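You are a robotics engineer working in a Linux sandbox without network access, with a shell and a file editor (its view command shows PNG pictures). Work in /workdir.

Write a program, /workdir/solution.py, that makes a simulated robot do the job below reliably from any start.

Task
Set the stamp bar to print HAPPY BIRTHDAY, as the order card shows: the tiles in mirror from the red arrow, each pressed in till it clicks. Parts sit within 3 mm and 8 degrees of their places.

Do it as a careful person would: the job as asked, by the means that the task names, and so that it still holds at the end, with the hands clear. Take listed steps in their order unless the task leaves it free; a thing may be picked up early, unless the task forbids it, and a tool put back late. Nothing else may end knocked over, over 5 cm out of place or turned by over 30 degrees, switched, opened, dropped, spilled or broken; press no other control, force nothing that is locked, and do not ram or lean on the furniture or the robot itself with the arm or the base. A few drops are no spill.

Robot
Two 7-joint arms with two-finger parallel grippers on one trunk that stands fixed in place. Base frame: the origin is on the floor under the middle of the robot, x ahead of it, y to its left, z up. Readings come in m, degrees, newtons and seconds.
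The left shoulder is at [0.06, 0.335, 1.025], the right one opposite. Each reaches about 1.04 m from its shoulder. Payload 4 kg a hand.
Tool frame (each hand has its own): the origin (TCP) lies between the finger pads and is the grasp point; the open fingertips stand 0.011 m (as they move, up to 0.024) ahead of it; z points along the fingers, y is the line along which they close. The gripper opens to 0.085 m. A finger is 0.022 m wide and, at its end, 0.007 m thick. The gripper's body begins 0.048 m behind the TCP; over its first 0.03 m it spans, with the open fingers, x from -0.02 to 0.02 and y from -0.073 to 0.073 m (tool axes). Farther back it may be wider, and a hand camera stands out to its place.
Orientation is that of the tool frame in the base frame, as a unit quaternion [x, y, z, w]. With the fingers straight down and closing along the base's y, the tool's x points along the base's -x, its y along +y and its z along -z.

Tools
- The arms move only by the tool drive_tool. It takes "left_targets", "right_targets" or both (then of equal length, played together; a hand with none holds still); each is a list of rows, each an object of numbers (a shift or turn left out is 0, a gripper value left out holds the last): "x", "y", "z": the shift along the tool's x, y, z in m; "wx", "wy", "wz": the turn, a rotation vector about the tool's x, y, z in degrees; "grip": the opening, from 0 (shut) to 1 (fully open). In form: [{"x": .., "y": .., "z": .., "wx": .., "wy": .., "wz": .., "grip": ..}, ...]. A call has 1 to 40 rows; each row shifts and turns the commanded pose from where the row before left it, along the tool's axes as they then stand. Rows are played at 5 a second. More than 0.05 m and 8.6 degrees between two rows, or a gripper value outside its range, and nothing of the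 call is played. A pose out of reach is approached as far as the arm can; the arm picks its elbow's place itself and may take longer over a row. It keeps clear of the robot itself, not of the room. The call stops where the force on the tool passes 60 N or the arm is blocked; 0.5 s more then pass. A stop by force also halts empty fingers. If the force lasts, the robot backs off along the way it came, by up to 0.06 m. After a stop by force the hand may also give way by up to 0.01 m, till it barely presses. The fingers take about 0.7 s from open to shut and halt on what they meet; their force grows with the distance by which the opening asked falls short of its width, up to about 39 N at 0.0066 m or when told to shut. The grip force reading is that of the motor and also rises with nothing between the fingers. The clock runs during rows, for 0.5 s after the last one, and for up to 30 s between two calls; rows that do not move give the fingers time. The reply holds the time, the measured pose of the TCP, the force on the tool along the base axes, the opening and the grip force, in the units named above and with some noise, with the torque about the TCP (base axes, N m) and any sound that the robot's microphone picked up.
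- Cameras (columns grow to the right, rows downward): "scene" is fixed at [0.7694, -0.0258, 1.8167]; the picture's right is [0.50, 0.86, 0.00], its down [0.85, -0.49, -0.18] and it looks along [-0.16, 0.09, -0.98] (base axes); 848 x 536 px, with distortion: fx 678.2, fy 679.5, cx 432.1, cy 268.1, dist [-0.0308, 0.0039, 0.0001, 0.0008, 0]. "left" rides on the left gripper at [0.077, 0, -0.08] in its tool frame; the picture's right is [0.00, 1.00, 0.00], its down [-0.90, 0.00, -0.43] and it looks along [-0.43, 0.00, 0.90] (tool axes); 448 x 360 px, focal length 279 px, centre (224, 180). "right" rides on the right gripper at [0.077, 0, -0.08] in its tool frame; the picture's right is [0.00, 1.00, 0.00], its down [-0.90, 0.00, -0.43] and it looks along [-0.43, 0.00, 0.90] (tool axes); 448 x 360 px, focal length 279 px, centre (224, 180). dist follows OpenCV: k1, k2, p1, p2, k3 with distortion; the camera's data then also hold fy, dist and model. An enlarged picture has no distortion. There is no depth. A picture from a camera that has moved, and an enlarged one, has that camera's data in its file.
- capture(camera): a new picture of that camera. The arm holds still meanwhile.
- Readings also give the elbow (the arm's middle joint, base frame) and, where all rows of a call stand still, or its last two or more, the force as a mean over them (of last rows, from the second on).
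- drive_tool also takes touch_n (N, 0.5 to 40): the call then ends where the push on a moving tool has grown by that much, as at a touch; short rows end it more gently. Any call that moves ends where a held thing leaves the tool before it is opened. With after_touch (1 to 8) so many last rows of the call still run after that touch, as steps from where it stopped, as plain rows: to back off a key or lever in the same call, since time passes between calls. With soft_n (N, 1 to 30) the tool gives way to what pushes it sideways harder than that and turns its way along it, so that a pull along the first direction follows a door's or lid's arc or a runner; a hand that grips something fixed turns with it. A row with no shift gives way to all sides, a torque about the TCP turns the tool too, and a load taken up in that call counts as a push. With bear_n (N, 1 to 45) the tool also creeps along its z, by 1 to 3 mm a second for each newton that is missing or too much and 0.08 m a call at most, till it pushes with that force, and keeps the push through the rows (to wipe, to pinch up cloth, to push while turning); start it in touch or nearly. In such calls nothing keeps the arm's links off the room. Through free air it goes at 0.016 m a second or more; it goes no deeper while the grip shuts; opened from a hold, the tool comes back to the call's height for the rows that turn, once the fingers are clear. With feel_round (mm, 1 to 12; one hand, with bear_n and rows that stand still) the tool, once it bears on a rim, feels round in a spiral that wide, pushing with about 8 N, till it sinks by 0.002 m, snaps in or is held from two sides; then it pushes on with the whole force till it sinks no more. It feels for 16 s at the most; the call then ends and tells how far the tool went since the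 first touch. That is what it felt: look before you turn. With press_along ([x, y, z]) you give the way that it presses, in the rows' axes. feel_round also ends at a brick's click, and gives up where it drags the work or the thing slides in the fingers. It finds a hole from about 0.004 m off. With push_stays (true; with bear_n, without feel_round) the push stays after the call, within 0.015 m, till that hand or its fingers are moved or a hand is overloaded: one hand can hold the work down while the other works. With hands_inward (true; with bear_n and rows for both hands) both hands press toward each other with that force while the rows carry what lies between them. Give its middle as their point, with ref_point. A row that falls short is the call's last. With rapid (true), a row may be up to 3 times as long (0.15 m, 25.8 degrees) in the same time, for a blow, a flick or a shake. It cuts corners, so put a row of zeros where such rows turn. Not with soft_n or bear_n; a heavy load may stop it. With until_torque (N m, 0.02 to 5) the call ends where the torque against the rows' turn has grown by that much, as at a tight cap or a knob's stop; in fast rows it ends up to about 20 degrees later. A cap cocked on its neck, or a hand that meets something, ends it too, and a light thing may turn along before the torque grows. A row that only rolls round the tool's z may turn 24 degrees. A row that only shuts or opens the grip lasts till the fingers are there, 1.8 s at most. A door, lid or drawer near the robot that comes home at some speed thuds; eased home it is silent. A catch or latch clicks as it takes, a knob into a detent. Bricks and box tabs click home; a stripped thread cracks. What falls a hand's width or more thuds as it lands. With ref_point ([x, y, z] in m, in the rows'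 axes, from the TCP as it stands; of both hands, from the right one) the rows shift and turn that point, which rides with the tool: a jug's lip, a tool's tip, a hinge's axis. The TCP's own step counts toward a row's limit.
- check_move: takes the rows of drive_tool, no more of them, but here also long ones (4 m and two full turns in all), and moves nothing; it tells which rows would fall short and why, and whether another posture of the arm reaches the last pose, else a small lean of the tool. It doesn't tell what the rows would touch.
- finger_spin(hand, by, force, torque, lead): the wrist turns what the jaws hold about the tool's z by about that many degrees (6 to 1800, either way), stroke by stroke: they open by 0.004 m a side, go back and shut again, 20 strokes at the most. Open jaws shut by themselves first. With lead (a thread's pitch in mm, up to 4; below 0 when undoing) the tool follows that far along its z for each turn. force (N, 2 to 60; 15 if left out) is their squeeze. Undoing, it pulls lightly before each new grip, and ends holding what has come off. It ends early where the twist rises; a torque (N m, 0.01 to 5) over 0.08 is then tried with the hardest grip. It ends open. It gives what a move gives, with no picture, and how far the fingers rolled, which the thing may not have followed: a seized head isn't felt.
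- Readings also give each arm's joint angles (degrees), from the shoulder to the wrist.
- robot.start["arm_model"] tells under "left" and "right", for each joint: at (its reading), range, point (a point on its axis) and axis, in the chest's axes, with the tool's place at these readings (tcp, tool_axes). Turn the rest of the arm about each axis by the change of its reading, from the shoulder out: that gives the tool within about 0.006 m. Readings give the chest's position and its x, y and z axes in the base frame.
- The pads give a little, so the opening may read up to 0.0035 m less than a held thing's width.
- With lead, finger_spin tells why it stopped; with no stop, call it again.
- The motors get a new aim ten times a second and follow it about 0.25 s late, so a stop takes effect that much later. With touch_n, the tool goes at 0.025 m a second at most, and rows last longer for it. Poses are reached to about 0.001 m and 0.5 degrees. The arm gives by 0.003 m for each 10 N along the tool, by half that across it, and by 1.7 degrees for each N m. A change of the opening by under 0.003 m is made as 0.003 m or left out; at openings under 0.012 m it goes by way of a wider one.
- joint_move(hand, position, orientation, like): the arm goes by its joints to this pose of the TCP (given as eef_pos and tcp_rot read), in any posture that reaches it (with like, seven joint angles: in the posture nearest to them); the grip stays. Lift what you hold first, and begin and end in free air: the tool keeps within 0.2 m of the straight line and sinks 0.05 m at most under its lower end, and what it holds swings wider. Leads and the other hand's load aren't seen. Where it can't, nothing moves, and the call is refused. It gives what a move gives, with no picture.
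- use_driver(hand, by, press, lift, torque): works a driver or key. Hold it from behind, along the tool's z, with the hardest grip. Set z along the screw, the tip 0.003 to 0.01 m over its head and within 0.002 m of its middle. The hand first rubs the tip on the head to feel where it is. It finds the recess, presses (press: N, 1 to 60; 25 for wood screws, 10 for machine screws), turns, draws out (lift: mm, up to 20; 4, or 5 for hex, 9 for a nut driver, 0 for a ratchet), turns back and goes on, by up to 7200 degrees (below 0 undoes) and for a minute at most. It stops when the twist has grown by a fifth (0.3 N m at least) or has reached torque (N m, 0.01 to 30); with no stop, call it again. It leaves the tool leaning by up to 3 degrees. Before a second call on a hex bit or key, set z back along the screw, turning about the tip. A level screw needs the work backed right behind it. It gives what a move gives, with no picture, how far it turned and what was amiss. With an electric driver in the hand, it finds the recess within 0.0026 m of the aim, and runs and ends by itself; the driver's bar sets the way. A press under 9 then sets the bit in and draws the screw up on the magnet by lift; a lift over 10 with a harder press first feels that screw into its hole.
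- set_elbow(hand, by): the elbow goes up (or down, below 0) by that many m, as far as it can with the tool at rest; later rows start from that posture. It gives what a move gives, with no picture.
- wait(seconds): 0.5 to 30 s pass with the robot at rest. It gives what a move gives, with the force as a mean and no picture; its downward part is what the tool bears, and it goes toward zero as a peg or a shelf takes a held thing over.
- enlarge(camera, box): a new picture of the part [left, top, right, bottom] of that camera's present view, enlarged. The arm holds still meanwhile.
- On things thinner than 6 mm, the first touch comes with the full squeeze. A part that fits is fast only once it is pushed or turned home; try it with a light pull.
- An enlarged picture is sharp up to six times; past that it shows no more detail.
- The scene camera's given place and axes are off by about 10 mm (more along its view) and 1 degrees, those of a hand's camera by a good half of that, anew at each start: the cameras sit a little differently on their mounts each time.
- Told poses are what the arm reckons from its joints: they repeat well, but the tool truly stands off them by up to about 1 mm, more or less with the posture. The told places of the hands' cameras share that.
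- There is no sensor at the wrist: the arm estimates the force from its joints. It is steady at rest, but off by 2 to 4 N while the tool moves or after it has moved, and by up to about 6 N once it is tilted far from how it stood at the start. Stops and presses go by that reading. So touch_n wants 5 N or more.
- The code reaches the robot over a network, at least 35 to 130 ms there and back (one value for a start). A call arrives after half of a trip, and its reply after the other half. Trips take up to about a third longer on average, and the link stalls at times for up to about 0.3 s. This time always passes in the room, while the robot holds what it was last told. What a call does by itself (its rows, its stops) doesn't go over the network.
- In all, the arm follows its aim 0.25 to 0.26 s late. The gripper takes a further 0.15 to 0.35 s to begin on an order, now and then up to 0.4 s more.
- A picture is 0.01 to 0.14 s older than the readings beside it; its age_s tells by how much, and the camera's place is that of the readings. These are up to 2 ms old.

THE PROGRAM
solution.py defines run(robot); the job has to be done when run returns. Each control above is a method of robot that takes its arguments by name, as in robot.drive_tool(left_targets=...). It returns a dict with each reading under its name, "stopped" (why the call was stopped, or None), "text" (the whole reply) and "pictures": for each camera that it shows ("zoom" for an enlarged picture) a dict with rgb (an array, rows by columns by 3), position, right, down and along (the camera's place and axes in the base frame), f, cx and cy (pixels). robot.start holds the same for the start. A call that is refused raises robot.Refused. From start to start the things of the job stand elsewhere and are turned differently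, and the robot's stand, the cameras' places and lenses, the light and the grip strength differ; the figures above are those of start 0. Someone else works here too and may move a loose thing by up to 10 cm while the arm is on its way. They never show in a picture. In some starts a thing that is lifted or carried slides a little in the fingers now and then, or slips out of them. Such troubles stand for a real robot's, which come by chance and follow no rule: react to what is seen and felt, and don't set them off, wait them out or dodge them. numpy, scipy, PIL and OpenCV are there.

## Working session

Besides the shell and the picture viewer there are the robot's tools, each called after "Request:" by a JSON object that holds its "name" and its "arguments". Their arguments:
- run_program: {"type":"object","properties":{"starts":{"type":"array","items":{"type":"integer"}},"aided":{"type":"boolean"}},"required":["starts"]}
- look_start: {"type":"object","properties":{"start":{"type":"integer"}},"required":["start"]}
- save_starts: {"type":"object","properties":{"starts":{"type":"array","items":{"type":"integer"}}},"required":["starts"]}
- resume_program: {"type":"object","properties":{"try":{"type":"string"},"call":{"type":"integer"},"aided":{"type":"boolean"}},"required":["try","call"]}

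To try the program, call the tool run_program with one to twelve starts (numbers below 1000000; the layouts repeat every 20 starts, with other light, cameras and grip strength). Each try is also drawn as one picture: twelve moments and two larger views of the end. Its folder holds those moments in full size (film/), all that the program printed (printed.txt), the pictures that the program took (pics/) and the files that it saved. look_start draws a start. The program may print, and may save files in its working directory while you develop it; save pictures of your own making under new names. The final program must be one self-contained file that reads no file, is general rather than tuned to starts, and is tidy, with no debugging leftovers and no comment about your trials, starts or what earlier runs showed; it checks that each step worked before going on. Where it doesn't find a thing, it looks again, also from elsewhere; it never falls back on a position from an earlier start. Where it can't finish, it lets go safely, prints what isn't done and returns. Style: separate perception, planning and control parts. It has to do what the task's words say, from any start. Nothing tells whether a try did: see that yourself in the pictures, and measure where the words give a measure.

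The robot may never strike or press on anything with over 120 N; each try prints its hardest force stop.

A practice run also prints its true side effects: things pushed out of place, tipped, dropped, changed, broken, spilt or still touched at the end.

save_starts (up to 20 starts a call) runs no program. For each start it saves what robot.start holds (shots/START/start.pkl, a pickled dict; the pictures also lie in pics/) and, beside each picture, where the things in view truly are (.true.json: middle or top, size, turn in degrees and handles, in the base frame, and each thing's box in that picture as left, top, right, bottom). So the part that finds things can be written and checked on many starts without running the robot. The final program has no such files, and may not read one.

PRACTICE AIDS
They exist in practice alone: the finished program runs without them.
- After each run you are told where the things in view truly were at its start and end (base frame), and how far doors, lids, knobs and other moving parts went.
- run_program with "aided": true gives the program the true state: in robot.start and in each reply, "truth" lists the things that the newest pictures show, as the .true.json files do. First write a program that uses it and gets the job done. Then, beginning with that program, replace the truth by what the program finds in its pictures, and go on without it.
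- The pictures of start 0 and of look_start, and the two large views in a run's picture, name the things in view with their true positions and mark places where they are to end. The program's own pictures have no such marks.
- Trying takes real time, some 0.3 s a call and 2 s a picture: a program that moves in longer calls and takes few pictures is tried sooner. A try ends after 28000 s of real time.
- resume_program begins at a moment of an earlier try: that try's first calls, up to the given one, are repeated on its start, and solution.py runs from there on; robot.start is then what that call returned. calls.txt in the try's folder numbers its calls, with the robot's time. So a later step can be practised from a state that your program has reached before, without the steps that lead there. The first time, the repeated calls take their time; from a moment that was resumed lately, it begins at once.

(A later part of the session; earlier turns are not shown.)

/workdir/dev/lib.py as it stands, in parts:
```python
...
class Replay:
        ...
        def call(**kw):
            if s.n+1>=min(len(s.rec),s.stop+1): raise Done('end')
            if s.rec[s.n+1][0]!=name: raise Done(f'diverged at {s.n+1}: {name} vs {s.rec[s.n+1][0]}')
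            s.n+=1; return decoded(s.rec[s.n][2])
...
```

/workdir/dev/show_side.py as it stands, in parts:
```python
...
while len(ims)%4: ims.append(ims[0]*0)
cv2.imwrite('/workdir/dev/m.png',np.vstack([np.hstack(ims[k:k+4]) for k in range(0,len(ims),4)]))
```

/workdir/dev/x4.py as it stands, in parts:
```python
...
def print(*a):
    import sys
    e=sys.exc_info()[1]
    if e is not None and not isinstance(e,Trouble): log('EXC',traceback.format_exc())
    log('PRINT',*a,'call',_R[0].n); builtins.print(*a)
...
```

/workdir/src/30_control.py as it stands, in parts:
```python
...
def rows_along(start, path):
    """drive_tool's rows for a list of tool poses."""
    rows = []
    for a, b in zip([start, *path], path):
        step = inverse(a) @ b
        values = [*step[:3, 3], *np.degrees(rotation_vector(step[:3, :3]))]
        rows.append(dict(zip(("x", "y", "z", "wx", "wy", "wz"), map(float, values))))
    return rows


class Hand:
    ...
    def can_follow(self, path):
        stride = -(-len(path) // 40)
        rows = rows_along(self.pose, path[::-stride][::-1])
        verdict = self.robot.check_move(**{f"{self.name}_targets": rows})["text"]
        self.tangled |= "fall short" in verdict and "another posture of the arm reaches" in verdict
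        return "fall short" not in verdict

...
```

Request:
{"name": "run_program", "arguments": {"starts": [312,313,314,315,316,317,318,319,326,327,328,329]}}

```text
start 312: the program ran to its end; ended at 951 s after 534 calls; force stops 0; side effects: none; picture: runs/033_start312/film.png
truly, at the start (base frame, m): stamp bar middle [0.674, -0.037, 0.769], turned -94.0 degrees; stamp tile middle [0.723, 0.26, 0.771], turned -176.0 degrees; stamp tile middle [0.512, 0.37, 0.771], turned 143.0 degrees; stamp tile middle [0.818, -0.264, 0.771], turned -90.0 degrees; stamp tile middle [0.486, -0.252, 0.771], turned -162.0 degrees; stamp tile middle [0.574, -0.21, 0.771], turned -100.0 degrees; stamp tile middle [0.646, -0.441, 0.771], turned -67.0 degrees; stamp tile middle [0.489, -0.01, 0.771], turned -85.0 degrees; stamp tile middle [0.596, 0.408, 0.771], turned -164.0 degrees; stamp tile middle [0.504, -0.182, 0.772], turned -68.0 degrees; stamp tile middle [0.557, 0.004, 0.773], turned 22.0 degrees; stamp tile middle [0.521, 0.161, 0.772], turned -107.0 degrees; stamp tile middle [0.608, 0.071, 0.771], turned 86.0 degrees; stamp tile middle [0.581, 0.13, 0.773], turned -170.0 degrees; stamp tile middle [0.59, -0.116, 0.772], turned -111.0 degrees; stamp tile middle [0.6, -0.357, 0.777], turned -90.0 degrees
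truly, at the end (base frame, m): stamp bar middle [0.675, -0.037, 0.769], turned -94.0 degrees; stamp tile middle [0.681, 0.038, 0.783], turned -94.0 degrees; stamp tile middle [0.684, 0.081, 0.783], turned -94.0 degrees; stamp tile middle [0.67, -0.113, 0.783], turned -94.0 degrees; stamp tile middle [0.668, -0.134, 0.783], turned -94.0 degrees; stamp tile middle [0.671, -0.091, 0.783], turned -94.0 degrees; stamp tile middle [0.673, -0.07, 0.783], turned -94.0 degrees; stamp tile middle [0.674, -0.048, 0.783], turned -94.0 degrees; stamp tile middle [0.676, -0.026, 0.783], turned -94.0 degrees; stamp tile middle [0.677, -0.005, 0.783], turned -94.0 degrees; stamp tile middle [0.679, 0.017, 0.783], turned -94.0 degrees; stamp tile middle [0.665, -0.177, 0.783], turned 86.0 degrees; stamp tile middle [0.682, 0.06, 0.783], turned -94.0 degrees; stamp tile middle [0.667, -0.156, 0.783], turned -94.0 degrees; stamp tile middle [0.685, 0.103, 0.783], turned -94.0 degrees; stamp tile middle [0.6, -0.357, 0.777], turned -90.0 degrees
truly, parts that move: turntable plate turns from 0 (shut) to 360 (open) degrees: -0 at the start, -0 to -0 on the way, -0 at the end; spray bottle trigger turns from 0 (shut) to 20 (open) degrees: -0 at the start, -0 to -0 on the way, -0 at the end
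slot 10 (T): the tile is not where it was
The bar is set: every tile has been pressed home.

start 313: the program ran to its end; ended at 918 s after 533 calls; force stops 0; side effects: none; picture: runs/033_start313/film.png
truly, at the start (base frame, m): stamp bar middle [0.621, 0.089, 0.769], turned -92.0 degrees; stamp tile middle [0.466, 0.212, 0.773], turned -93.0 degrees; stamp tile middle [0.694, 0.503, 0.771], turned 176.0 degrees; stamp tile middle [0.659, -0.119, 0.771], turned -164.0 degrees; stamp tile middle [0.668, -0.27, 0.771], turned 14.0 degrees; stamp tile middle [0.513, -0.029, 0.773], turned -96.0 degrees; stamp tile middle [0.453, -0.075, 0.772], turned 28.0 degrees; stamp tile middle [0.554, 0.185, 0.771], turned 124.0 degrees; stamp tile middle [0.457, 0.48, 0.771], turned -101.0 degrees; stamp tile middle [0.552, 0.095, 0.77], turned -4.0 degrees; stamp tile middle [0.539, -0.32, 0.771], turned 78.0 degrees; stamp tile middle [0.524, 0.245, 0.773], turned -64.0 degrees; stamp tile middle [0.667, 0.299, 0.771], turned 6.0 degrees; stamp tile middle [0.492, 0.131, 0.773], turned 97.0 degrees; stamp tile middle [0.723, -0.185, 0.771], turned 12.0 degrees; stamp tile middle [0.492, 0.313, 0.777], turned -90.0 degrees
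truly, at the end (base frame, m): stamp bar middle [0.621, 0.089, 0.769], turned -92.0 degrees; stamp tile middle [0.617, -0.051, 0.783], turned -92.0 degrees; stamp tile middle [0.625, 0.208, 0.783], turned -92.0 degrees; stamp tile middle [0.618, -0.008, 0.783], turned -92.0 degrees; stamp tile middle [0.619, 0.014, 0.783], turned -92.0 degrees; stamp tile middle [0.62, 0.035, 0.783], turned -92.0 degrees; stamp tile middle [0.62, 0.057, 0.783], turned -92.0 degrees; stamp tile middle [0.621, 0.078, 0.783], turned -92.0 degrees; stamp tile middle [0.622, 0.1, 0.783], turned -92.0 degrees; stamp tile middle [0.622, 0.122, 0.783], turned -92.0 degrees; stamp tile middle [0.623, 0.143, 0.783], turned -92.0 degrees; stamp tile middle [0.624, 0.165, 0.783], turned 88.0 degrees; stamp tile middle [0.624, 0.186, 0.783], turned -92.0 degrees; stamp tile middle [0.618, -0.03, 0.783], turned -92.0 degrees; stamp tile middle [0.626, 0.229, 0.783], turned -92.0 degrees; stamp tile middle [0.492, 0.313, 0.777], turned -90.0 degrees
truly, parts that move: spray bottle trigger turns from 0 (shut) to 20 (open) degrees: -0 at the start, -0 to -0 on the way, -0 at the end; turntable plate turns from 0 (shut) to 360 (open) degrees: -0 at the start, -0 to -0 on the way, -0 at the end
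The bar is set: every tile has been pressed home.

start 314: the program ran to its end; ended at 919 s after 531 calls; force stops 0; side effects: none; picture: runs/033_start314/film.png
truly, at the start (base frame, m): stamp bar middle [0.622, -0.038, 0.769], turned -92.0 degrees; stamp tile middle [0.511, 0.029, 0.773], turned -81.0 degrees; stamp tile middle [0.505, 0.4, 0.771], turned 158.0 degrees; stamp tile middle [0.518, -0.173, 0.771], turned -95.0 degrees; stamp tile middle [0.498, -0.428, 0.771], turned -74.0 degrees; stamp tile middle [0.477, -0.138, 0.773], turned -119.0 degrees; stamp tile middle [0.676, -0.316, 0.771], turned 39.0 degrees; stamp tile middle [0.547, -0.07, 0.771], turned -61.0 degrees; stamp tile middle [0.669, 0.258, 0.771], turned -78.0 degrees; stamp tile middle [0.468, -0.034, 0.773], turned 40.0 degrees; stamp tile middle [0.562, -0.444, 0.771], turned 137.0 degrees; stamp tile middle [0.556, 0.371, 0.771], turned -93.0 degrees; stamp tile middle [0.541, 0.102, 0.773], turned -49.0 degrees; stamp tile middle [0.752, 0.095, 0.771], turned -73.0 degrees; stamp tile middle [0.435, -0.276, 0.77], turned -21.0 degrees; stamp tile middle [0.492, 0.213, 0.777], turned -90.0 degrees
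truly, at the end (base frame, m): stamp bar middle [0.622, -0.037, 0.769], turned -92.0 degrees; stamp tile middle [0.618, -0.177, 0.783], turned 88.0 degrees; stamp tile middle [0.618, -0.156, 0.783], turned -92.0 degrees; stamp tile middle [0.619, -0.134, 0.783], turned -91.0 degrees; stamp tile middle [0.619, -0.113, 0.783], turned -92.0 degrees; stamp tile middle [0.62, -0.091, 0.783], turned -92.0 degrees; stamp tile middle [0.621, -0.07, 0.783], turned -92.0 degrees; stamp tile middle [0.621, -0.048, 0.783], turned -92.0 degrees; stamp tile middle [0.622, -0.026, 0.783], turned -92.0 degrees; stamp tile middle [0.623, -0.005, 0.783], turned -91.0 degrees; stamp tile middle [0.623, 0.017, 0.783], turned -92.0 degrees; stamp tile middle [0.624, 0.038, 0.783], turned -92.0 degrees; stamp tile middle [0.624, 0.06, 0.783], turned -92.0 degrees; stamp tile middle [0.625, 0.082, 0.783], turned -92.0 degrees; stamp tile middle [0.626, 0.103, 0.783], turned -91.0 degrees; stamp tile middle [0.55, -0.357, 0.777], turned -90.0 degrees
truly, parts that move: turntable plate turns from 0 (shut) to 360 (open) degrees: -0 at the start, -0 to -0 on the way, -0 at the end; spray bottle trigger turns from 0 (shut) to 20 (open) degrees: -0 at the start, -0 to -0 on the way, -0 at the end
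The bar is set: every tile has been pressed home.

start 315: the program ran to its end; ended at 955 s after 547 calls; force stops 0; side effects: none; picture: runs/033_start315/film.png
truly, at the start (base frame, m): stamp bar middle [0.509, 0.08, 0.769], turned -88.0 degrees; stamp tile middle [0.358, 0.157, 0.771], turned -83.0 degrees; stamp tile middle [0.591, 0.432, 0.771], turned 1.0 degrees; stamp tile middle [0.414, -0.341, 0.771], turned -132.0 degrees; stamp tile middle [0.462, -0.342, 0.771], turned -97.0 degrees; stamp tile middle [0.356, -0.082, 0.771], turned 25.0 degrees; stamp tile middle [0.353, -0.33, 0.771], turned 83.0 degrees; stamp tile middle [0.417, 0.202, 0.773], turned -15.0 degrees; stamp tile middle [0.445, 0.5, 0.771], turned 155.0 degrees; stamp tile middle [0.379, 0.005, 0.773], turned -48.0 degrees; stamp tile middle [0.568, -0.045, 0.771], turned -6.0 degrees; stamp tile middle [0.36, 0.232, 0.773], turned -68.0 degrees; stamp tile middle [0.684, 0.181, 0.771], turned 19.0 degrees; stamp tile middle [0.498, 0.52, 0.771], turned 178.0 degrees; stamp tile middle [0.522, -0.32, 0.771], turned 31.0 degrees; spray bottle trigger middle [0.678, -0.258, 0.985], turned to -0.0 degrees (shut 0.0, open 20.0)
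truly, at the end (base frame, m): stamp bar middle [0.508, 0.08, 0.769], turned -88.0 degrees; stamp tile middle [0.511, -0.06, 0.783], turned -88.0 degrees; stamp tile middle [0.504, 0.199, 0.783], turned -88.0 degrees; stamp tile middle [0.51, -0.017, 0.783], turned -88.0 degrees; stamp tile middle [0.51, 0.004, 0.783], turned -88.0 degrees; stamp tile middle [0.509, 0.026, 0.783], turned -88.0 degrees; stamp tile middle [0.508, 0.048, 0.783], turned -89.0 degrees; stamp tile middle [0.508, 0.069, 0.783], turned -88.0 degrees; stamp tile middle [0.507, 0.091, 0.783], turned 92.0 degrees; stamp tile middle [0.507, 0.112, 0.783], turned -88.0 degrees; stamp tile middle [0.506, 0.134, 0.783], turned -89.0 degrees; stamp tile middle [0.505, 0.155, 0.783], turned -88.0 degrees; stamp tile middle [0.505, 0.177, 0.783], turned -88.0 degrees; stamp tile middle [0.511, -0.039, 0.783], turned -89.0 degrees; stamp tile middle [0.504, 0.22, 0.783], turned -88.0 degrees; stamp tile middle [0.45, 0.365, 0.777], turned -90.0 degrees
truly, parts that move: spray bottle trigger turns from 0 (shut) to 20 (open) degrees: -0 at the start, -0 to -0 on the way, -0 at the end; turntable plate turns from 0 (shut) to 360 (open) degrees: -0 at the start, -0 to -0 on the way, -0 at the end
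The bar is set: every tile has been pressed home.

start 316: the program ran to its end; ended at 1114 s after 632 calls; force stops 0; side effects: none; picture: runs/033_start316/film.png
truly, at the start (base frame, m): stamp bar middle [0.485, 0.046, 0.769], turned -86.0 degrees; stamp tile middle [0.574, 0.365, 0.771], turned 167.0 degrees; stamp tile middle [0.505, 0.435, 0.771], turned -12.0 degrees; stamp tile middle [0.406, -0.076, 0.773], turned -178.0 degrees; stamp tile middle [0.345, -0.373, 0.771], turned -117.0 degrees; stamp tile middle [0.56, -0.082, 0.771], turned 69.0 degrees; stamp tile middle [0.476, -0.241, 0.777], turned 91.0 degrees; stamp tile middle [0.401, 0.081, 0.773], turned -157.0 degrees; stamp tile middle [0.419, 0.206, 0.773], turned 162.0 degrees; stamp tile middle [0.575, -0.373, 0.771], turned -176.0 degrees; stamp tile middle [0.357, -0.166, 0.771], turned 155.0 degrees; stamp tile middle [0.496, 0.493, 0.771], turned -109.0 degrees; stamp tile middle [0.35, 0.192, 0.771], turned 112.0 degrees; stamp tile middle [0.34, 0.273, 0.771], turned 55.0 degrees; stamp tile middle [0.351, -0.259, 0.771], turned -113.0 degrees; spray bottle trigger middle [0.678, -0.308, 0.985], turned to -0.0 degrees (shut 0.0, open 20.0)
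truly, at the end (base frame, m): stamp bar middle [0.484, 0.046, 0.769], turned -86.0 degrees; stamp tile middle [0.494, -0.094, 0.783], turned -86.0 degrees; stamp tile middle [0.493, -0.073, 0.783], turned -86.0 degrees; stamp tile middle [0.491, -0.051, 0.783], turned -86.0 degrees; stamp tile middle [0.489, -0.029, 0.783], turned -86.0 degrees; stamp tile middle [0.474, 0.186, 0.783], turned -86.0 degrees; stamp tile middle [0.486, 0.014, 0.783], turned -86.0 degrees; stamp tile middle [0.485, 0.035, 0.783], turned -86.0 degrees; stamp tile middle [0.483, 0.057, 0.783], turned 94.0 degrees; stamp tile middle [0.482, 0.078, 0.783], turned -86.0 degrees; stamp tile middle [0.48, 0.1, 0.783], turned -86.0 degrees; stamp tile middle [0.479, 0.121, 0.783], turned 94.0 degrees; stamp tile middle [0.477, 0.143, 0.783], turned -86.0 degrees; stamp tile middle [0.476, 0.164, 0.783], turned -86.0 degrees; stamp tile middle [0.488, -0.008, 0.783], turned -86.0 degrees; stamp tile middle [0.45, 0.315, 0.777], turned -90.0 degrees
truly, parts that move: spray bottle trigger turns from 0 (shut) to 20 (open) degrees: -0 at the start, -0 to -0 on the way, -0 at the end
slot 1 (H): the tile has left the fingers
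slot 6 (*): the tile has left the fingers
slot 14 (Y): the tile is not where it was
The bar is set: every tile has been pressed home.

start 317: the program ran to its end; ended at 1088 s after 608 calls; force stops 0; side effects: none; picture: runs/033_start317/film.png
truly, at the start (base frame, m): stamp bar middle [0.51, -0.023, 0.769], turned -90.0 degrees; stamp tile middle [0.411, 0.404, 0.771], turned -58.0 degrees; stamp tile middle [0.456, 0.053, 0.773], turned -134.0 degrees; stamp tile middle [0.614, -0.29, 0.771], turned -37.0 degrees; stamp tile middle [0.359, -0.209, 0.771], turned 20.0 degrees; stamp tile middle [0.377, -0.14, 0.773], turned -2.0 degrees; stamp tile middle [0.361, -0.351, 0.773], turned -86.0 degrees; stamp tile middle [0.359, 0.037, 0.77], turned -2.0 degrees; stamp tile middle [0.45, 0.113, 0.773], turned 156.0 degrees; stamp tile middle [0.452, -0.151, 0.772], turned -37.0 degrees; stamp tile middle [0.497, -0.446, 0.771], turned -59.0 degrees; stamp tile middle [0.428, -0.014, 0.773], turned -158.0 degrees; stamp tile middle [0.352, 0.413, 0.771], turned -25.0 degrees; stamp tile middle [0.621, 0.378, 0.771], turned 94.0 degrees; stamp tile middle [0.564, -0.163, 0.771], turned -174.0 degrees; spray bottle trigger middle [0.678, -0.358, 0.985], turned to -0.0 degrees (shut 0.0, open 20.0)
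truly, at the end (base frame, m): stamp bar middle [0.509, -0.023, 0.769], turned -89.0 degrees; stamp tile middle [0.511, -0.163, 0.783], turned -89.0 degrees; stamp tile middle [0.511, -0.141, 0.783], turned -89.0 degrees; stamp tile middle [0.51, -0.098, 0.783], turned -89.0 degrees; stamp tile middle [0.511, -0.12, 0.783], turned -89.0 degrees; stamp tile middle [0.51, -0.077, 0.783], turned -89.0 degrees; stamp tile middle [0.51, -0.055, 0.783], turned -89.0 degrees; stamp tile middle [0.509, -0.033, 0.783], turned -89.0 degrees; stamp tile middle [0.509, -0.012, 0.783], turned 91.0 degrees; stamp tile middle [0.509, 0.01, 0.783], turned -89.0 degrees; stamp tile middle [0.508, 0.031, 0.783], turned -89.0 degrees; stamp tile middle [0.508, 0.053, 0.783], turned -89.0 degrees; stamp tile middle [0.508, 0.075, 0.783], turned -89.0 degrees; stamp tile middle [0.508, 0.096, 0.783], turned -89.0 degrees; stamp tile middle [0.507, 0.118, 0.783], turned -89.0 degrees; stamp tile middle [0.461, -0.379, 0.777], turned -86.0 degrees
truly, parts that move: spray bottle trigger turns from 0 (shut) to 20 (open) degrees: -0 at the start, -0 to -0 on the way, -0 at the end
slot 7 (B): the tile is not where it was
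slot 7 (B): the right hand finds no way
The bar is set: every tile has been pressed home.

start 318: the program ran to its end; ended at 1330 s after 725 calls; force stops 0; side effects: none; picture: runs/033_start318/film.png
truly, at the start (base frame, m): stamp bar middle [0.618, 0.04, 0.769], turned -92.0 degrees; stamp tile middle [0.673, 0.37, 0.771], turned 6.0 degrees; stamp tile middle [0.496, 0.448, 0.771], turned -90.0 degrees; stamp tile middle [0.614, -0.36, 0.771], turned -44.0 degrees; stamp tile middle [0.452, -0.13, 0.771], turned 28.0 degrees; stamp tile middle [0.468, -0.017, 0.773], turned 11.0 degrees; stamp tile middle [0.506, -0.104, 0.773], turned -116.0 degrees; stamp tile middle [0.47, 0.027, 0.773], turned -177.0 degrees; stamp tile middle [0.468, 0.2, 0.773], turned -72.0 degrees; stamp tile middle [0.675, -0.306, 0.771], turned 127.0 degrees; stamp tile middle [0.527, -0.374, 0.771], turned 154.0 degrees; stamp tile middle [0.561, 0.464, 0.771], turned -135.0 degrees; stamp tile middle [0.505, 0.119, 0.773], turned -120.0 degrees; stamp tile middle [0.528, 0.033, 0.773], turned 68.0 degrees; stamp tile middle [0.74, -0.235, 0.771], turned 114.0 degrees; stamp tile middle [0.55, -0.307, 0.777], turned -90.0 degrees
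truly, at the end (base frame, m): stamp bar middle [0.618, 0.04, 0.769], turned -92.0 degrees; stamp tile middle [0.621, 0.115, 0.783], turned 88.0 degrees; stamp tile middle [0.614, -0.079, 0.783], turned -92.0 degrees; stamp tile middle [0.616, -0.036, 0.783], turned -92.0 degrees; stamp tile middle [0.615, -0.057, 0.783], turned -92.0 degrees; stamp tile middle [0.623, 0.18, 0.783], turned -92.0 degrees; stamp tile middle [0.617, 0.007, 0.783], turned -92.0 degrees; stamp tile middle [0.618, 0.029, 0.783], turned -92.0 degrees; stamp tile middle [0.619, 0.05, 0.783], turned 88.0 degrees; stamp tile middle [0.619, 0.072, 0.783], turned -92.0 degrees; stamp tile middle [0.62, 0.094, 0.783], turned -92.0 degrees; stamp tile middle [0.613, -0.101, 0.783], turned 88.0 degrees; stamp tile middle [0.622, 0.137, 0.783], turned -92.0 degrees; stamp tile middle [0.622, 0.158, 0.783], turned -92.0 degrees; stamp tile middle [0.616, -0.014, 0.783], turned -92.0 degrees; stamp tile middle [0.492, 0.263, 0.777], turned -90.0 degrees
truly, parts that move: spray bottle trigger turns from 0 (shut) to 20 (open) degrees: -0 at the start, -0 to -0 on the way, -0 at the end
slot 2 (A): the tile has left the fingers
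slot 2 (A): the tile is not where it was
slot 13 (A): there is no place for the tile in hand
setting the tile aside: there is no place for the tile in hand
The bar is set: every tile has been pressed home.

start 319: the program ran to its end; ended at 967 s after 553 calls; force stops 0; side effects: none; picture: runs/033_start319/film.png
truly, at the start (base frame, m): stamp bar middle [0.581, 0.025, 0.769], turned -91.0 degrees; stamp tile middle [0.515, 0.215, 0.773], turned -4.0 degrees; stamp tile middle [0.702, 0.417, 0.771], turned 47.0 degrees; stamp tile middle [0.503, 0.017, 0.773], turned -63.0 degrees; stamp tile middle [0.658, -0.085, 0.771], turned -179.0 degrees; stamp tile middle [0.451, -0.116, 0.772], turned 107.0 degrees; stamp tile middle [0.515, -0.385, 0.771], turned -38.0 degrees; stamp tile middle [0.644, 0.162, 0.771], turned -59.0 degrees; stamp tile middle [0.457, 0.2, 0.771], turned -163.0 degrees; stamp tile middle [0.713, -0.243, 0.771], turned -124.0 degrees; stamp tile middle [0.463, -0.342, 0.771], turned -110.0 degrees; stamp tile middle [0.512, 0.173, 0.773], turned 173.0 degrees; stamp tile middle [0.532, 0.448, 0.771], turned -166.0 degrees; stamp tile middle [0.675, 0.272, 0.771], turned -30.0 degrees; stamp tile middle [0.501, -0.132, 0.773], turned -151.0 degrees; stamp tile middle [0.608, -0.203, 0.777], turned -90.0 degrees
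truly, at the end (base frame, m): stamp bar middle [0.581, 0.025, 0.769], turned -91.0 degrees; stamp tile middle [0.582, 0.101, 0.783], turned 89.0 degrees; stamp tile middle [0.58, -0.094, 0.783], turned -91.0 degrees; stamp tile middle [0.58, -0.072, 0.783], turned -91.0 degrees; stamp tile middle [0.58, -0.051, 0.783], turned -91.0 degrees; stamp tile middle [0.581, -0.029, 0.783], turned -91.0 degrees; stamp tile middle [0.581, -0.007, 0.783], turned -91.0 degrees; stamp tile middle [0.581, 0.014, 0.783], turned -91.0 degrees; stamp tile middle [0.581, 0.036, 0.783], turned -91.0 degrees; stamp tile middle [0.581, 0.057, 0.783], turned -91.0 degrees; stamp tile middle [0.582, 0.079, 0.783], turned -91.0 degrees; stamp tile middle [0.58, -0.115, 0.783], turned 89.0 degrees; stamp tile middle [0.582, 0.122, 0.783], turned -91.0 degrees; stamp tile middle [0.582, 0.144, 0.783], turned -91.0 degrees; stamp tile middle [0.582, 0.165, 0.783], turned -90.0 degrees; stamp tile middle [0.492, 0.263, 0.777], turned -90.0 degrees
truly, parts that move: spray bottle trigger turns from 0 (shut) to 20 (open) degrees: -0 at the start, -0 to -0 on the way, -0 at the end; turntable plate turns from 0 (shut) to 360 (open) degrees: -0 at the start, -0 to -0 on the way, -0 at the end
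The bar is set: every tile has been pressed home.

start 326: the program ran to its end; ended at 1744 s after 821 calls; force stops 0; side effects: none; picture: runs/033_start326/film.png
truly, at the start (base frame, m): stamp bar middle [0.563, -0.072, 0.769], turned -93.0 degrees; stamp tile middle [0.626, 0.16, 0.771], turned 46.0 degrees; stamp tile middle [0.384, 0.165, 0.771], turned -10.0 degrees; stamp tile middle [0.439, -0.156, 0.773], turned 71.0 degrees; stamp tile middle [0.487, -0.178, 0.773], turned -150.0 degrees; stamp tile middle [0.439, -0.099, 0.773], turned 131.0 degrees; stamp tile middle [0.417, -0.226, 0.771], turned 33.0 degrees; stamp tile middle [0.488, 0.009, 0.773], turned 100.0 degrees; stamp tile middle [0.438, 0.345, 0.771], turned 169.0 degrees; stamp tile middle [0.6, -0.487, 0.771], turned -80.0 degrees; stamp tile middle [0.577, -0.449, 0.773], turned 42.0 degrees; stamp tile middle [0.425, 0.113, 0.772], turned 112.0 degrees; stamp tile middle [0.445, 0.003, 0.773], turned 113.0 degrees; stamp tile middle [0.634, 0.031, 0.771], turned -151.0 degrees; stamp tile middle [0.503, -0.07, 0.772], turned -98.0 degrees; stamp tile middle [0.48, -0.416, 0.777], turned -87.0 degrees
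truly, at the end (base frame, m): stamp bar middle [0.563, -0.072, 0.769], turned -92.0 degrees; stamp tile middle [0.567, 0.004, 0.783], turned -92.0 degrees; stamp tile middle [0.558, -0.191, 0.783], turned -92.0 degrees; stamp tile middle [0.56, -0.147, 0.783], turned -92.0 degrees; stamp tile middle [0.559, -0.169, 0.783], turned -93.0 degrees; stamp tile middle [0.561, -0.126, 0.783], turned -92.0 degrees; stamp tile middle [0.562, -0.104, 0.783], turned -92.0 degrees; stamp tile middle [0.563, -0.083, 0.783], turned -93.0 degrees; stamp tile middle [0.564, -0.061, 0.783], turned -92.0 degrees; stamp tile middle [0.565, -0.04, 0.783], turned -93.0 degrees; stamp tile middle [0.566, -0.018, 0.783], turned -92.0 degrees; stamp tile middle [0.557, -0.212, 0.783], turned -93.0 degrees; stamp tile middle [0.568, 0.025, 0.783], turned -92.0 degrees; stamp tile middle [0.568, 0.047, 0.783], turned -92.0 degrees; stamp tile middle [0.569, 0.068, 0.783], turned -92.0 degrees; stamp tile middle [0.48, -0.416, 0.777], turned -87.0 degrees
truly, parts that move: spray bottle trigger turns from 0 (shut) to 20 (open) degrees: -0 at the start, -0 to -0 on the way, -0 at the end; turntable plate turns from 0 (shut) to 360 (open) degrees: -0 at the start, -0 to -0 on the way, -0 at the end
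slot 5 (Y): the tile is not where it was
slot 7 (B): the tile has left the fingers
slot 7 (B): the tile is not where it was
The bar is set: every tile has been pressed home.

start 327: the program ran to its end; ended at 1058 s after 591 calls; force stops 0; side effects: none; picture: runs/033_start327/film.png
truly, at the start (base frame, m): stamp bar middle [0.464, -0.036, 0.769], turned -87.0 degrees; stamp tile middle [0.511, 0.204, 0.771], turned 66.0 degrees; stamp tile middle [0.579, 0.091, 0.771], turned -139.0 degrees; stamp tile middle [0.574, -0.288, 0.771], turned -83.0 degrees; stamp tile middle [0.368, -0.089, 0.773], turned -48.0 degrees; stamp tile middle [0.488, -0.424, 0.771], turned 151.0 degrees; stamp tile middle [0.384, -0.182, 0.773], turned 96.0 degrees; stamp tile middle [0.354, 0.086, 0.773], turned -134.0 degrees; stamp tile middle [0.349, -0.027, 0.773], turned 157.0 degrees; stamp tile middle [0.37, -0.424, 0.771], turned 109.0 degrees; stamp tile middle [0.286, -0.332, 0.771], turned -120.0 degrees; stamp tile middle [0.312, 0.415, 0.771], turned 75.0 degrees; stamp tile middle [0.503, 0.273, 0.771], turned 147.0 degrees; stamp tile middle [0.425, 0.165, 0.77], turned 90.0 degrees; stamp tile middle [0.301, -0.43, 0.771], turned 171.0 degrees; spray bottle trigger middle [0.628, -0.358, 0.985], turned to -0.0 degrees (shut 0.0, open 20.0)
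truly, at the end (base frame, m): stamp bar middle [0.464, -0.036, 0.769], turned -87.0 degrees; stamp tile middle [0.459, 0.04, 0.783], turned 93.0 degrees; stamp tile middle [0.471, -0.154, 0.783], turned -86.0 degrees; stamp tile middle [0.468, -0.111, 0.783], turned -87.0 degrees; stamp tile middle [0.47, -0.133, 0.783], turned -87.0 degrees; stamp tile middle [0.467, -0.09, 0.783], turned -87.0 degrees; stamp tile middle [0.466, -0.068, 0.783], turned -87.0 degrees; stamp tile middle [0.464, -0.046, 0.783], turned -87.0 degrees; stamp tile middle [0.463, -0.025, 0.783], turned 93.0 degrees; stamp tile middle [0.462, -0.003, 0.783], turned -87.0 degrees; stamp tile middle [0.461, 0.018, 0.783], turned -87.0 degrees; stamp tile middle [0.472, -0.176, 0.783], turned 94.0 degrees; stamp tile middle [0.458, 0.061, 0.783], turned -87.0 degrees; stamp tile middle [0.457, 0.083, 0.783], turned -87.0 degrees; stamp tile middle [0.455, 0.105, 0.783], turned -87.0 degrees; spray bottle trigger middle [0.628, -0.358, 0.985], turned to -0.0 degrees (shut 0.0, open 20.0)
truly, parts that move: spray bottle trigger turns from 0 (shut) to 20 (open) degrees: -0 at the start, -0 to -0 on the way, -0 at the end; turntable plate turns from 0 (shut) to 360 (open) degrees: -0 at the start, -0 to -0 on the way, -0 at the end
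The bar is set: every tile has been pressed home.

start 328: the program ran to its end; ended at 1137 s after 568 calls; force stops 0; side effects: none; picture: runs/033_start328/film.png
truly, at the start (base frame, m): stamp bar middle [0.46, -0.078, 0.769], turned -97.0 degrees; stamp tile middle [0.556, 0.29, 0.771], turned 115.0 degrees; stamp tile middle [0.526, 0.183, 0.771], turned 155.0 degrees; stamp tile middle [0.3, -0.038, 0.771], turned -136.0 degrees; stamp tile middle [0.318, -0.108, 0.773], turned -157.0 degrees; stamp tile middle [0.453, -0.482, 0.771], turned -40.0 degrees; stamp tile middle [0.29, -0.286, 0.771], turned 46.0 degrees; stamp tile middle [0.37, -0.022, 0.773], turned 36.0 degrees; stamp tile middle [0.31, 0.02, 0.772], turned -108.0 degrees; stamp tile middle [0.364, -0.475, 0.771], turned 85.0 degrees; stamp tile middle [0.29, -0.189, 0.771], turned 86.0 degrees; stamp tile middle [0.35, 0.383, 0.771], turned 5.0 degrees; stamp tile middle [0.536, 0.074, 0.771], turned -36.0 degrees; stamp tile middle [0.445, 0.361, 0.771], turned 123.0 degrees; stamp tile middle [0.514, -0.473, 0.771], turned -2.0 degrees; spray bottle trigger middle [0.628, -0.408, 0.985], turned to -0.0 degrees (shut 0.0, open 20.0)
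truly, at the end (base frame, m): stamp bar middle [0.461, -0.076, 0.769], turned -97.0 degrees; stamp tile middle [0.47, -0.001, 0.783], turned 83.0 degrees; stamp tile middle [0.475, 0.042, 0.783], turned -97.0 degrees; stamp tile middle [0.452, -0.151, 0.783], turned -97.0 degrees; stamp tile middle [0.449, -0.173, 0.783], turned -97.0 degrees; stamp tile middle [0.454, -0.13, 0.783], turned -97.0 degrees; stamp tile middle [0.457, -0.109, 0.783], turned -97.0 degrees; stamp tile middle [0.459, -0.087, 0.783], turned -97.0 degrees; stamp tile middle [0.462, -0.066, 0.783], turned -97.0 degrees; stamp tile middle [0.464, -0.044, 0.783], turned -97.0 degrees; stamp tile middle [0.467, -0.023, 0.783], turned -97.0 degrees; stamp tile middle [0.444, -0.216, 0.783], turned 83.0 degrees; stamp tile middle [0.472, 0.02, 0.783], turned -97.0 degrees; stamp tile middle [0.446, -0.194, 0.783], turned -97.0 degrees; stamp tile middle [0.477, 0.063, 0.783], turned -97.0 degrees; stamp tile middle [0.4, -0.407, 0.777], turned -90.0 degrees
truly, parts that move: spray bottle trigger turns from 0 (shut) to 20 (open) degrees: -0 at the start, -0 to -0 on the way, -0 at the end; turntable plate turns from 0 (shut) to 360 (open) degrees: -0 at the start, -0 to -0 on the way, -0 at the end
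The bar is set: every tile has been pressed home.

start 329: the program ran to its end; ended at 1086 s after 683 calls; force stops 0; side effects: none; picture: runs/033_start329/film.png
truly, at the start (base frame, m): stamp bar middle [0.67, 0.083, 0.769], turned -93.0 degrees; stamp tile middle [0.602, 0.486, 0.771], turned 62.0 degrees; stamp tile middle [0.598, 0.245, 0.771], turned -125.0 degrees; stamp tile middle [0.827, -0.159, 0.771], turned 30.0 degrees; stamp tile middle [0.769, -0.171, 0.771], turned -73.0 degrees; stamp tile middle [0.535, -0.316, 0.771], turned 5.0 degrees; stamp tile middle [0.681, -0.337, 0.771], turned 109.0 degrees; stamp tile middle [0.511, 0.201, 0.773], turned -78.0 degrees; stamp tile middle [0.713, 0.501, 0.771], turned -16.0 degrees; stamp tile middle [0.585, -0.028, 0.773], turned -42.0 degrees; stamp tile middle [0.586, 0.141, 0.773], turned 20.0 degrees; stamp tile middle [0.545, 0.267, 0.771], turned 136.0 degrees; stamp tile middle [0.734, 0.194, 0.771], turned 169.0 degrees; stamp tile middle [0.491, 0.115, 0.771], turned 113.0 degrees; stamp tile middle [0.592, -0.112, 0.77], turned 115.0 degrees; stamp tile middle [0.542, 0.313, 0.777], turned -90.0 degrees
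truly, at the end (base frame, m): stamp bar middle [0.669, 0.083, 0.769], turned -93.0 degrees; stamp tile middle [0.673, 0.159, 0.783], turned -93.0 degrees; stamp tile middle [0.675, 0.202, 0.783], turned -93.0 degrees; stamp tile middle [0.665, 0.008, 0.783], turned -93.0 degrees; stamp tile middle [0.664, -0.014, 0.783], turned -93.0 degrees; stamp tile middle [0.666, 0.029, 0.783], turned -93.0 degrees; stamp tile middle [0.667, 0.051, 0.783], turned -93.0 degrees; stamp tile middle [0.668, 0.072, 0.783], turned -93.0 degrees; stamp tile middle [0.669, 0.094, 0.783], turned -93.0 degrees; stamp tile middle [0.67, 0.115, 0.783], turned -93.0 degrees; stamp tile middle [0.672, 0.137, 0.783], turned -93.0 degrees; stamp tile middle [0.661, -0.057, 0.783], turned -93.0 degrees; stamp tile middle [0.674, 0.18, 0.783], turned -92.0 degrees; stamp tile middle [0.662, -0.036, 0.783], turned -92.0 degrees; stamp tile middle [0.676, 0.223, 0.783], turned -93.0 degrees; stamp tile middle [0.542, 0.313, 0.777], turned -90.0 degrees
truly, parts that move: spray bottle trigger turns from 0 (shut) to 20 (open) degrees: -0 at the start, -0 to -0 on the way, -0 at the end; turntable plate turns from 0 (shut) to 360 (open) degrees: -0 at the start, -0 to -0 on the way, -0 at the end
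slot 3 (P): the tile does not go into its slot
The bar is set: every tile has been pressed home.
```

```bash
cd /workdir && ls runs/033_start318/pics | tail -5 && cat runs/033_start318/pics/$(ls runs/033_start318/pics | grep json | tail -1) | head -c 600; echo; awk '{print $1,$2,$4}' runs/033_start318/calls.txt | sed -n '560,690p' | sed 's/drive_tool/D/;s/enlarge/E/;s/check_move/c/' | awk '{printf "%s:%d%s ",$1,$2,$3}'
```

```text
772_zoom.png
773_zoom.json
773_zoom.png
774_zoom.json
774_zoom.png
{"position": [0.6667, 0.0038, 0.9512], "right": [-0.345, -0.8125, -0.47], "down": [-0.8462, 0.0525, 0.5305], "along": [-0.4062, 0.5807, -0.7056], "f": 731.4, "cx": 334.7, "cy": 315.5, "age_s": 0.039}
560:1024D 561:1025c 562:1028D 563:1029D 564:1031D 565:1032D 566:1032c 567:1035D 568:1036D 569:1037D 570:1038D 571:1039c 572:1043D 573:1044D 574:1046D 575:1047D 576:1048c 577:1052D 578:1053D 579:1055D 580:1055D 581:1056c 582:1060D 583:1061D 584:1063D 585:1064D 586:1064c 587:1068D 588:1069D 589:1071D 590:1072D 591:1072c 592:1078D 593:1079D 594:1081D 595:1081D 596:1082c 597:1085D 598:1086D 599:1087D 600:1088D 601:1089c 602:1094D 603:1095D 604:1097D 605:1097D 606:1098c 607:1107D 608:1108D 609:1110D 610:1110D 611:1113D 612:1114D 613:1116D 614:1116c 615:1120D 616:1120c 617:1123D 618:1123E 619:1123E 620:1124E 621:1128E 622:1139E 623:1150E 624:1158E 625:1163c 626:1164D 627:1164E 628:1166c 629:1169D 630:1169E 631:1170c 632:1171D 633:1171E 634:1174D 635:1176D 636:1177D 637:1178D 638:1178c 639:1181D 640:1182D 641:1185D 642:1186D 643:1187D 644:1192c 645:1195D 646:1195E 647:1196c 648:1197D 649:1197E 650:1205D 651:1206D 652:1208D 653:1209D 654:1209c 655:1215D 656:1215E 657:1217D 658:1219D 659:1220D 660:1221D 661:1222c 662:1228D 663:1228E 664:1228c 665:1232D 666:1234set_elbow 667:1239joint_move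 668:1247joint_move 669:1252joint_move 670:1252c 671:1255D 672:1255E 673:1257D 674:1258D 675:1260D 676:1261D 677:1261c 678:1264D 679:1264E 680:1265E 681:1266D 682:1266E 683:1266E 684:1270D 685:1273D 686:1276D 687:1278D 688:1279D 689:1279E 690:1280c 
```

```bash
cd /workdir && awk '{print $1,$2,$4}' runs/033_start318/calls.txt | sed -n '495,560p' | sed 's/drive_tool/D/;s/enlarge/E/;s/check_move/c/' | awk '{printf "%s:%d%s ",$1,$2,$3}'; echo; ls runs/033_start318/pics | wc -l; grep -c enlarge runs/033_start318/calls.txt; ls runs/033_start318/pics | head -12; ls runs/033_start318/pics | sed 's/^[0-9]*_//' | sort | uniq -c; ls runs/033_start318/film
```

```text
495:901D 496:902D 497:902E 498:903c 499:905D 500:905E 501:910c 502:911D 503:911E 504:913D 505:915D 506:916D 507:917D 508:917c 509:920D 510:920E 511:920E 512:921D 513:921E 514:921E 515:926D 516:928D 517:929D 518:931D 519:931E 520:942c 521:945D 522:945E 523:947c 524:948D 525:949E 526:959D 527:960D 528:961D 529:962D 530:963c 531:965D 532:966D 533:968D 534:968D 535:969c 536:976D 537:977D 538:979D 539:979D 540:980c 541:987D 542:988D 543:990D 544:991D 545:991c 546:993D 547:994D 548:996D 549:997D 550:998c 551:1006D 552:1007D 553:1009D 554:1010D 555:1011c 556:1019D 557:1021D 558:1022D 559:1024D 560:1024D 
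492
243
000_left.json
000_left.png
000_right.json
000_right.png
000_scene.json
000_scene.png
004_zoom.json
004_zoom.png
005_zoom.json
005_zoom.png
007_zoom.json
007_zoom.png
      1 left.json
      1 left.png
      1 right.json
      1 right.png
      1 scene.json
      1 scene.png
    243 zoom.json
    243 zoom.png
00_0s.png
01_52s.png
02_110s.png
03_161s.png
04_231s.png
05_341s.png
06_421s.png
07_586s.png
08_723s.png
09_993s.png
10_1167s.png
11_1330s.png
```

```bash
cd /workdir && cat > dev/pics.py <<'E'
"""pics.py run call...: the pictures of those enlarge calls -> dev/m.png"""
import sys,glob,cv2,numpy as np,json
run=sys.argv[1]; calls=[int(l.split()[0]) for l in open(run+'/calls.txt') if 'enlarge' in l]
files=sorted(glob.glob(run+'/pics/*_zoom.png'),key=lambda f:int(f.split('/')[-1].split('_')[0])); of=dict(zip(calls,files)); ims=[]
for c in map(int,sys.argv[2:]):
    im=cv2.resize(cv2.imread(of[c]),(336,270)); cv2.putText(im,str(c),(4,22),0,.7,(0,255,255),2); ims.append(im)
    print(c,json.load(open(of[c][:-3]+'json'))['position'],end='; ')
while len(ims)%4: ims.append(0*ims[0])
cv2.imwrite('/workdir/dev/m.png',np.vstack([np.hstack(ims[k:k+4]) for k in range(0,len(ims),4)]))
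E
python dev/pics.py runs/033_start318 522 525 618 619 620 621 627 630 633 646 649 656
```

```text
522 [0.6912, 0.0396, 0.9388]; 525 [0.7471, 0.0403, 0.8995]; 618 [0.5683, -0.1657, 1.0434]; 619 [0.5683, -0.1658, 1.0434]; 620 [0.5683, -0.1659, 1.0435]; 621 [0.5683, -0.1659, 1.0435]; 627 [0.6249, -0.2229, 1.0433]; 630 [0.5589, -0.1261, 0.9434]; 633 [0.5904, -0.0744, 0.9072]; 646 [0.587, -0.1375, 0.9222]; 649 [0.6367, -0.1925, 0.924]; 656 [0.5522, -0.1907, 0.8442]; 
```

View /workdir/dev/m.png

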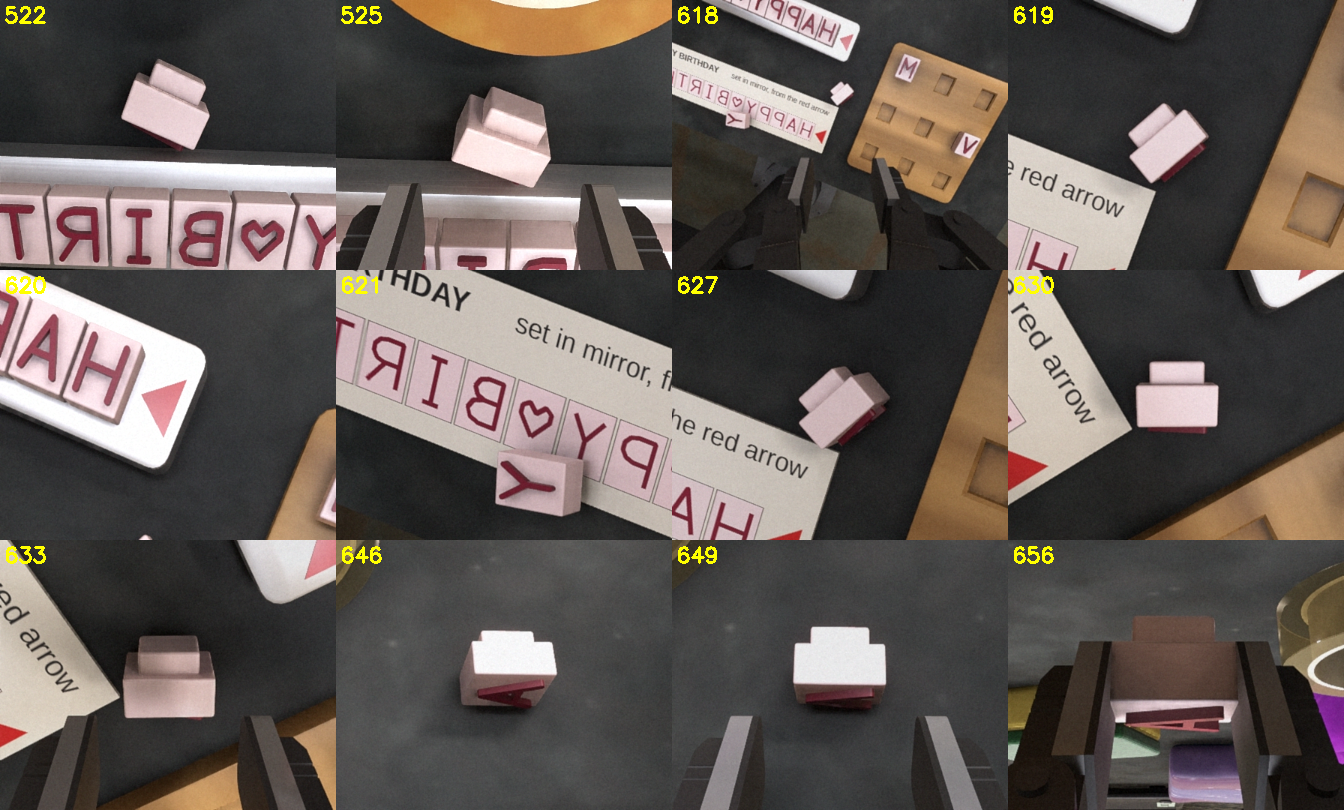

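```bash
cd /workdir && cat > solution.py <<'E'
import numpy as np, cv2
from scipy.spatial.transform import Rotation
def show(r,tag):
    for h in ('left','right'):
        R=Rotation.from_quat(r[h+'_tcp_rot']).as_matrix()
        if r[h+'_eef_pos'][2]<1.0: print(tag,h,r[h+'_eef_pos'],'z',R[:,2].round(2),'w',r[h+'_grip_width'],'F',r[h+'_wrist_force'],r['stopped'])
def run(robot):
    r=robot.start; show(r,'start')
    h=min(('left','right'),key=lambda h:r[h+'_eef_pos'][2])
    z=robot.enlarge(camera=h,box=[134,170,314,315]); cv2.imwrite('hand.png',z['pictures']['zoom']['rgb'][...,::-1])
    print([ (t.get('name'),t.get('middle')) for t in z.get('truth',[]) if 'tile' in str(t.get('name'))][-16:])
E
awk '{print $1,$2,$4}' runs/033_start329/calls.txt | sed -n '205,290p' | sed 's/drive_tool/D/;s/enlarge/E/;s/check_move/c/' | awk '{printf "%s:%d%s ",$1,$2,$3}'
```

```text
205:423D 206:423E 207:424c 208:425D 209:425E 210:427D 211:428D 212:430D 213:431D 214:431c 215:433D 216:433E 217:434c 218:435D 219:435E 220:436E 221:437D 222:437E 223:438E 224:440D 225:441D 226:442D 227:442E 228:443E 229:445D 230:445D 231:447D 232:447E 233:447E 234:449D 235:450D 236:451D 237:452E 238:453c 239:454D 240:454E 241:454E 242:456D 243:456E 244:456E 245:458D 246:459D 247:460D 248:460E 249:461E 250:463D 251:464D 252:465D 253:465E 254:466E 255:467D 256:468D 257:469D 258:469E 259:470E 260:472D 261:472D 262:474D 263:474E 264:474E 265:476D 266:477D 267:478D 268:478E 269:479E 270:480D 271:481D 272:482c 273:488D 274:489E 275:490D 276:492D 277:494D 278:495D 279:498c 280:505D 281:505E 282:507c 283:508D 284:508E 285:510D 286:511D 287:513D 288:514D 289:514c 290:519D 
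```

Request:
{"name": "resume_program", "arguments": {"try": "033_start318", "call": 533, "aided": true}}

```text
start 318: the program ran to its end; ended at 968 s after 1 calls; force stops 0; side effects: ms glyph is still touched; picture: runs/034_start318/film.png
truly, at the start (base frame, m): stamp bar middle [0.618, 0.04, 0.769], turned -92.0 degrees; stamp tile middle [0.673, 0.37, 0.771], turned 6.0 degrees; stamp tile middle [0.496, 0.448, 0.771], turned -90.0 degrees; stamp tile middle [0.614, -0.36, 0.771], turned -44.0 degrees; stamp tile middle [0.452, -0.13, 0.771], turned 28.0 degrees; stamp tile middle [0.468, -0.017, 0.773], turned 11.0 degrees; stamp tile middle [0.506, -0.104, 0.773], turned -116.0 degrees; stamp tile middle [0.47, 0.027, 0.773], turned -177.0 degrees; stamp tile middle [0.468, 0.2, 0.773], turned -72.0 degrees; stamp tile middle [0.675, -0.306, 0.771], turned 127.0 degrees; stamp tile middle [0.527, -0.374, 0.771], turned 154.0 degrees; stamp tile middle [0.561, 0.464, 0.771], turned -135.0 degrees; stamp tile middle [0.505, 0.119, 0.773], turned -120.0 degrees; stamp tile middle [0.528, 0.033, 0.773], turned 68.0 degrees; stamp tile middle [0.74, -0.235, 0.771], turned 114.0 degrees; stamp tile middle [0.55, -0.307, 0.777], turned -90.0 degrees
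truly, at the end (base frame, m): stamp bar middle [0.619, 0.039, 0.769], turned -92.0 degrees; stamp tile middle [0.621, 0.115, 0.783], turned 88.0 degrees; stamp tile middle [0.614, -0.079, 0.783], turned -92.0 degrees; stamp tile middle [0.616, -0.036, 0.783], turned -92.0 degrees; stamp tile middle [0.615, -0.058, 0.783], turned -92.0 degrees; stamp tile middle [0.468, -0.017, 0.773], turned 11.0 degrees; stamp tile middle [0.617, 0.007, 0.783], turned -92.0 degrees; stamp tile middle [0.618, 0.029, 0.783], turned -92.0 degrees; stamp tile middle [0.619, 0.05, 0.783], turned 88.0 degrees; stamp tile middle [0.613, -0.101, 0.783], turned 88.0 degrees; stamp tile middle [0.622, 0.137, 0.783], turned -92.0 degrees; stamp tile middle [0.554, 0.022, 0.77], turned -176.0 degrees; stamp tile middle [0.617, -0.014, 0.783], turned -92.0 degrees; order card middle [0.497, 0.031, 0.761], turned -90.0 degrees; brown tape roll middle [0.745, 0.03, 0.772], turned 110.0 degrees; stamp tile middle [0.608, -0.203, 0.777], turned -90.0 degrees
truly, parts that move: spray bottle trigger turns from 0 (shut) to 20 (open) degrees: -0 at the start, -0 to -0 on the way, -0 at the end
start left [0.5563, 0.0224, 0.8007] z [-0.1  -0.   -0.99] w 0.0268 F [-0.5, 0.8, 3.4] stopped in row 1 (left hand): the force on the tool changed by as much as was asked; the commanded pose now lies on the row's line, as far along as the tool got
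[('stamp tile', None), ('stamp tile', None), ('stamp tile', None), ('stamp tile', None), ('stamp tile', None), ('stamp tile', None), ('stamp tile', None), ('stamp tile', None), ('stamp tile', None), ('stamp tile', None), ('stamp tile', None), ('stamp tile', None), ('stamp tile', None), ('stamp tile', None)]
```

```bash
cd /workdir && cp solution.py dev/probe.py && cp dev/clean_v1.py solution.py && md5sum solution.py && ls runs/034_start318 && python dev/pics.py runs/033_start329 206 216 219 220 222 223 227 228 240 241 268 269 && cp dev/m.png dev/m2.png
```

```text
c57090cf6be69b96eebbc4a025bd2185  solution.py
calls.txt
film
film.png
hand.png
pics
printed.txt
solution.py
206 [0.6596, -0.1337, 0.9477]; 216 [0.665, 0.0375, 0.9268]; 219 [0.665, 0.0404, 0.9207]; 220 [0.665, 0.0405, 0.9207]; 222 [0.6677, 0.0704, 0.904]; 223 [0.6678, 0.0704, 0.904]; 227 [0.6674, 0.0693, 0.9046]; 228 [0.6674, 0.0693, 0.9044]; 240 [0.6651, 0.0371, 0.9223]; 241 [0.6651, 0.0371, 0.9221]; 268 [0.668, 0.064, 0.9069]; 269 [0.668, 0.064, 0.9068]; 
```

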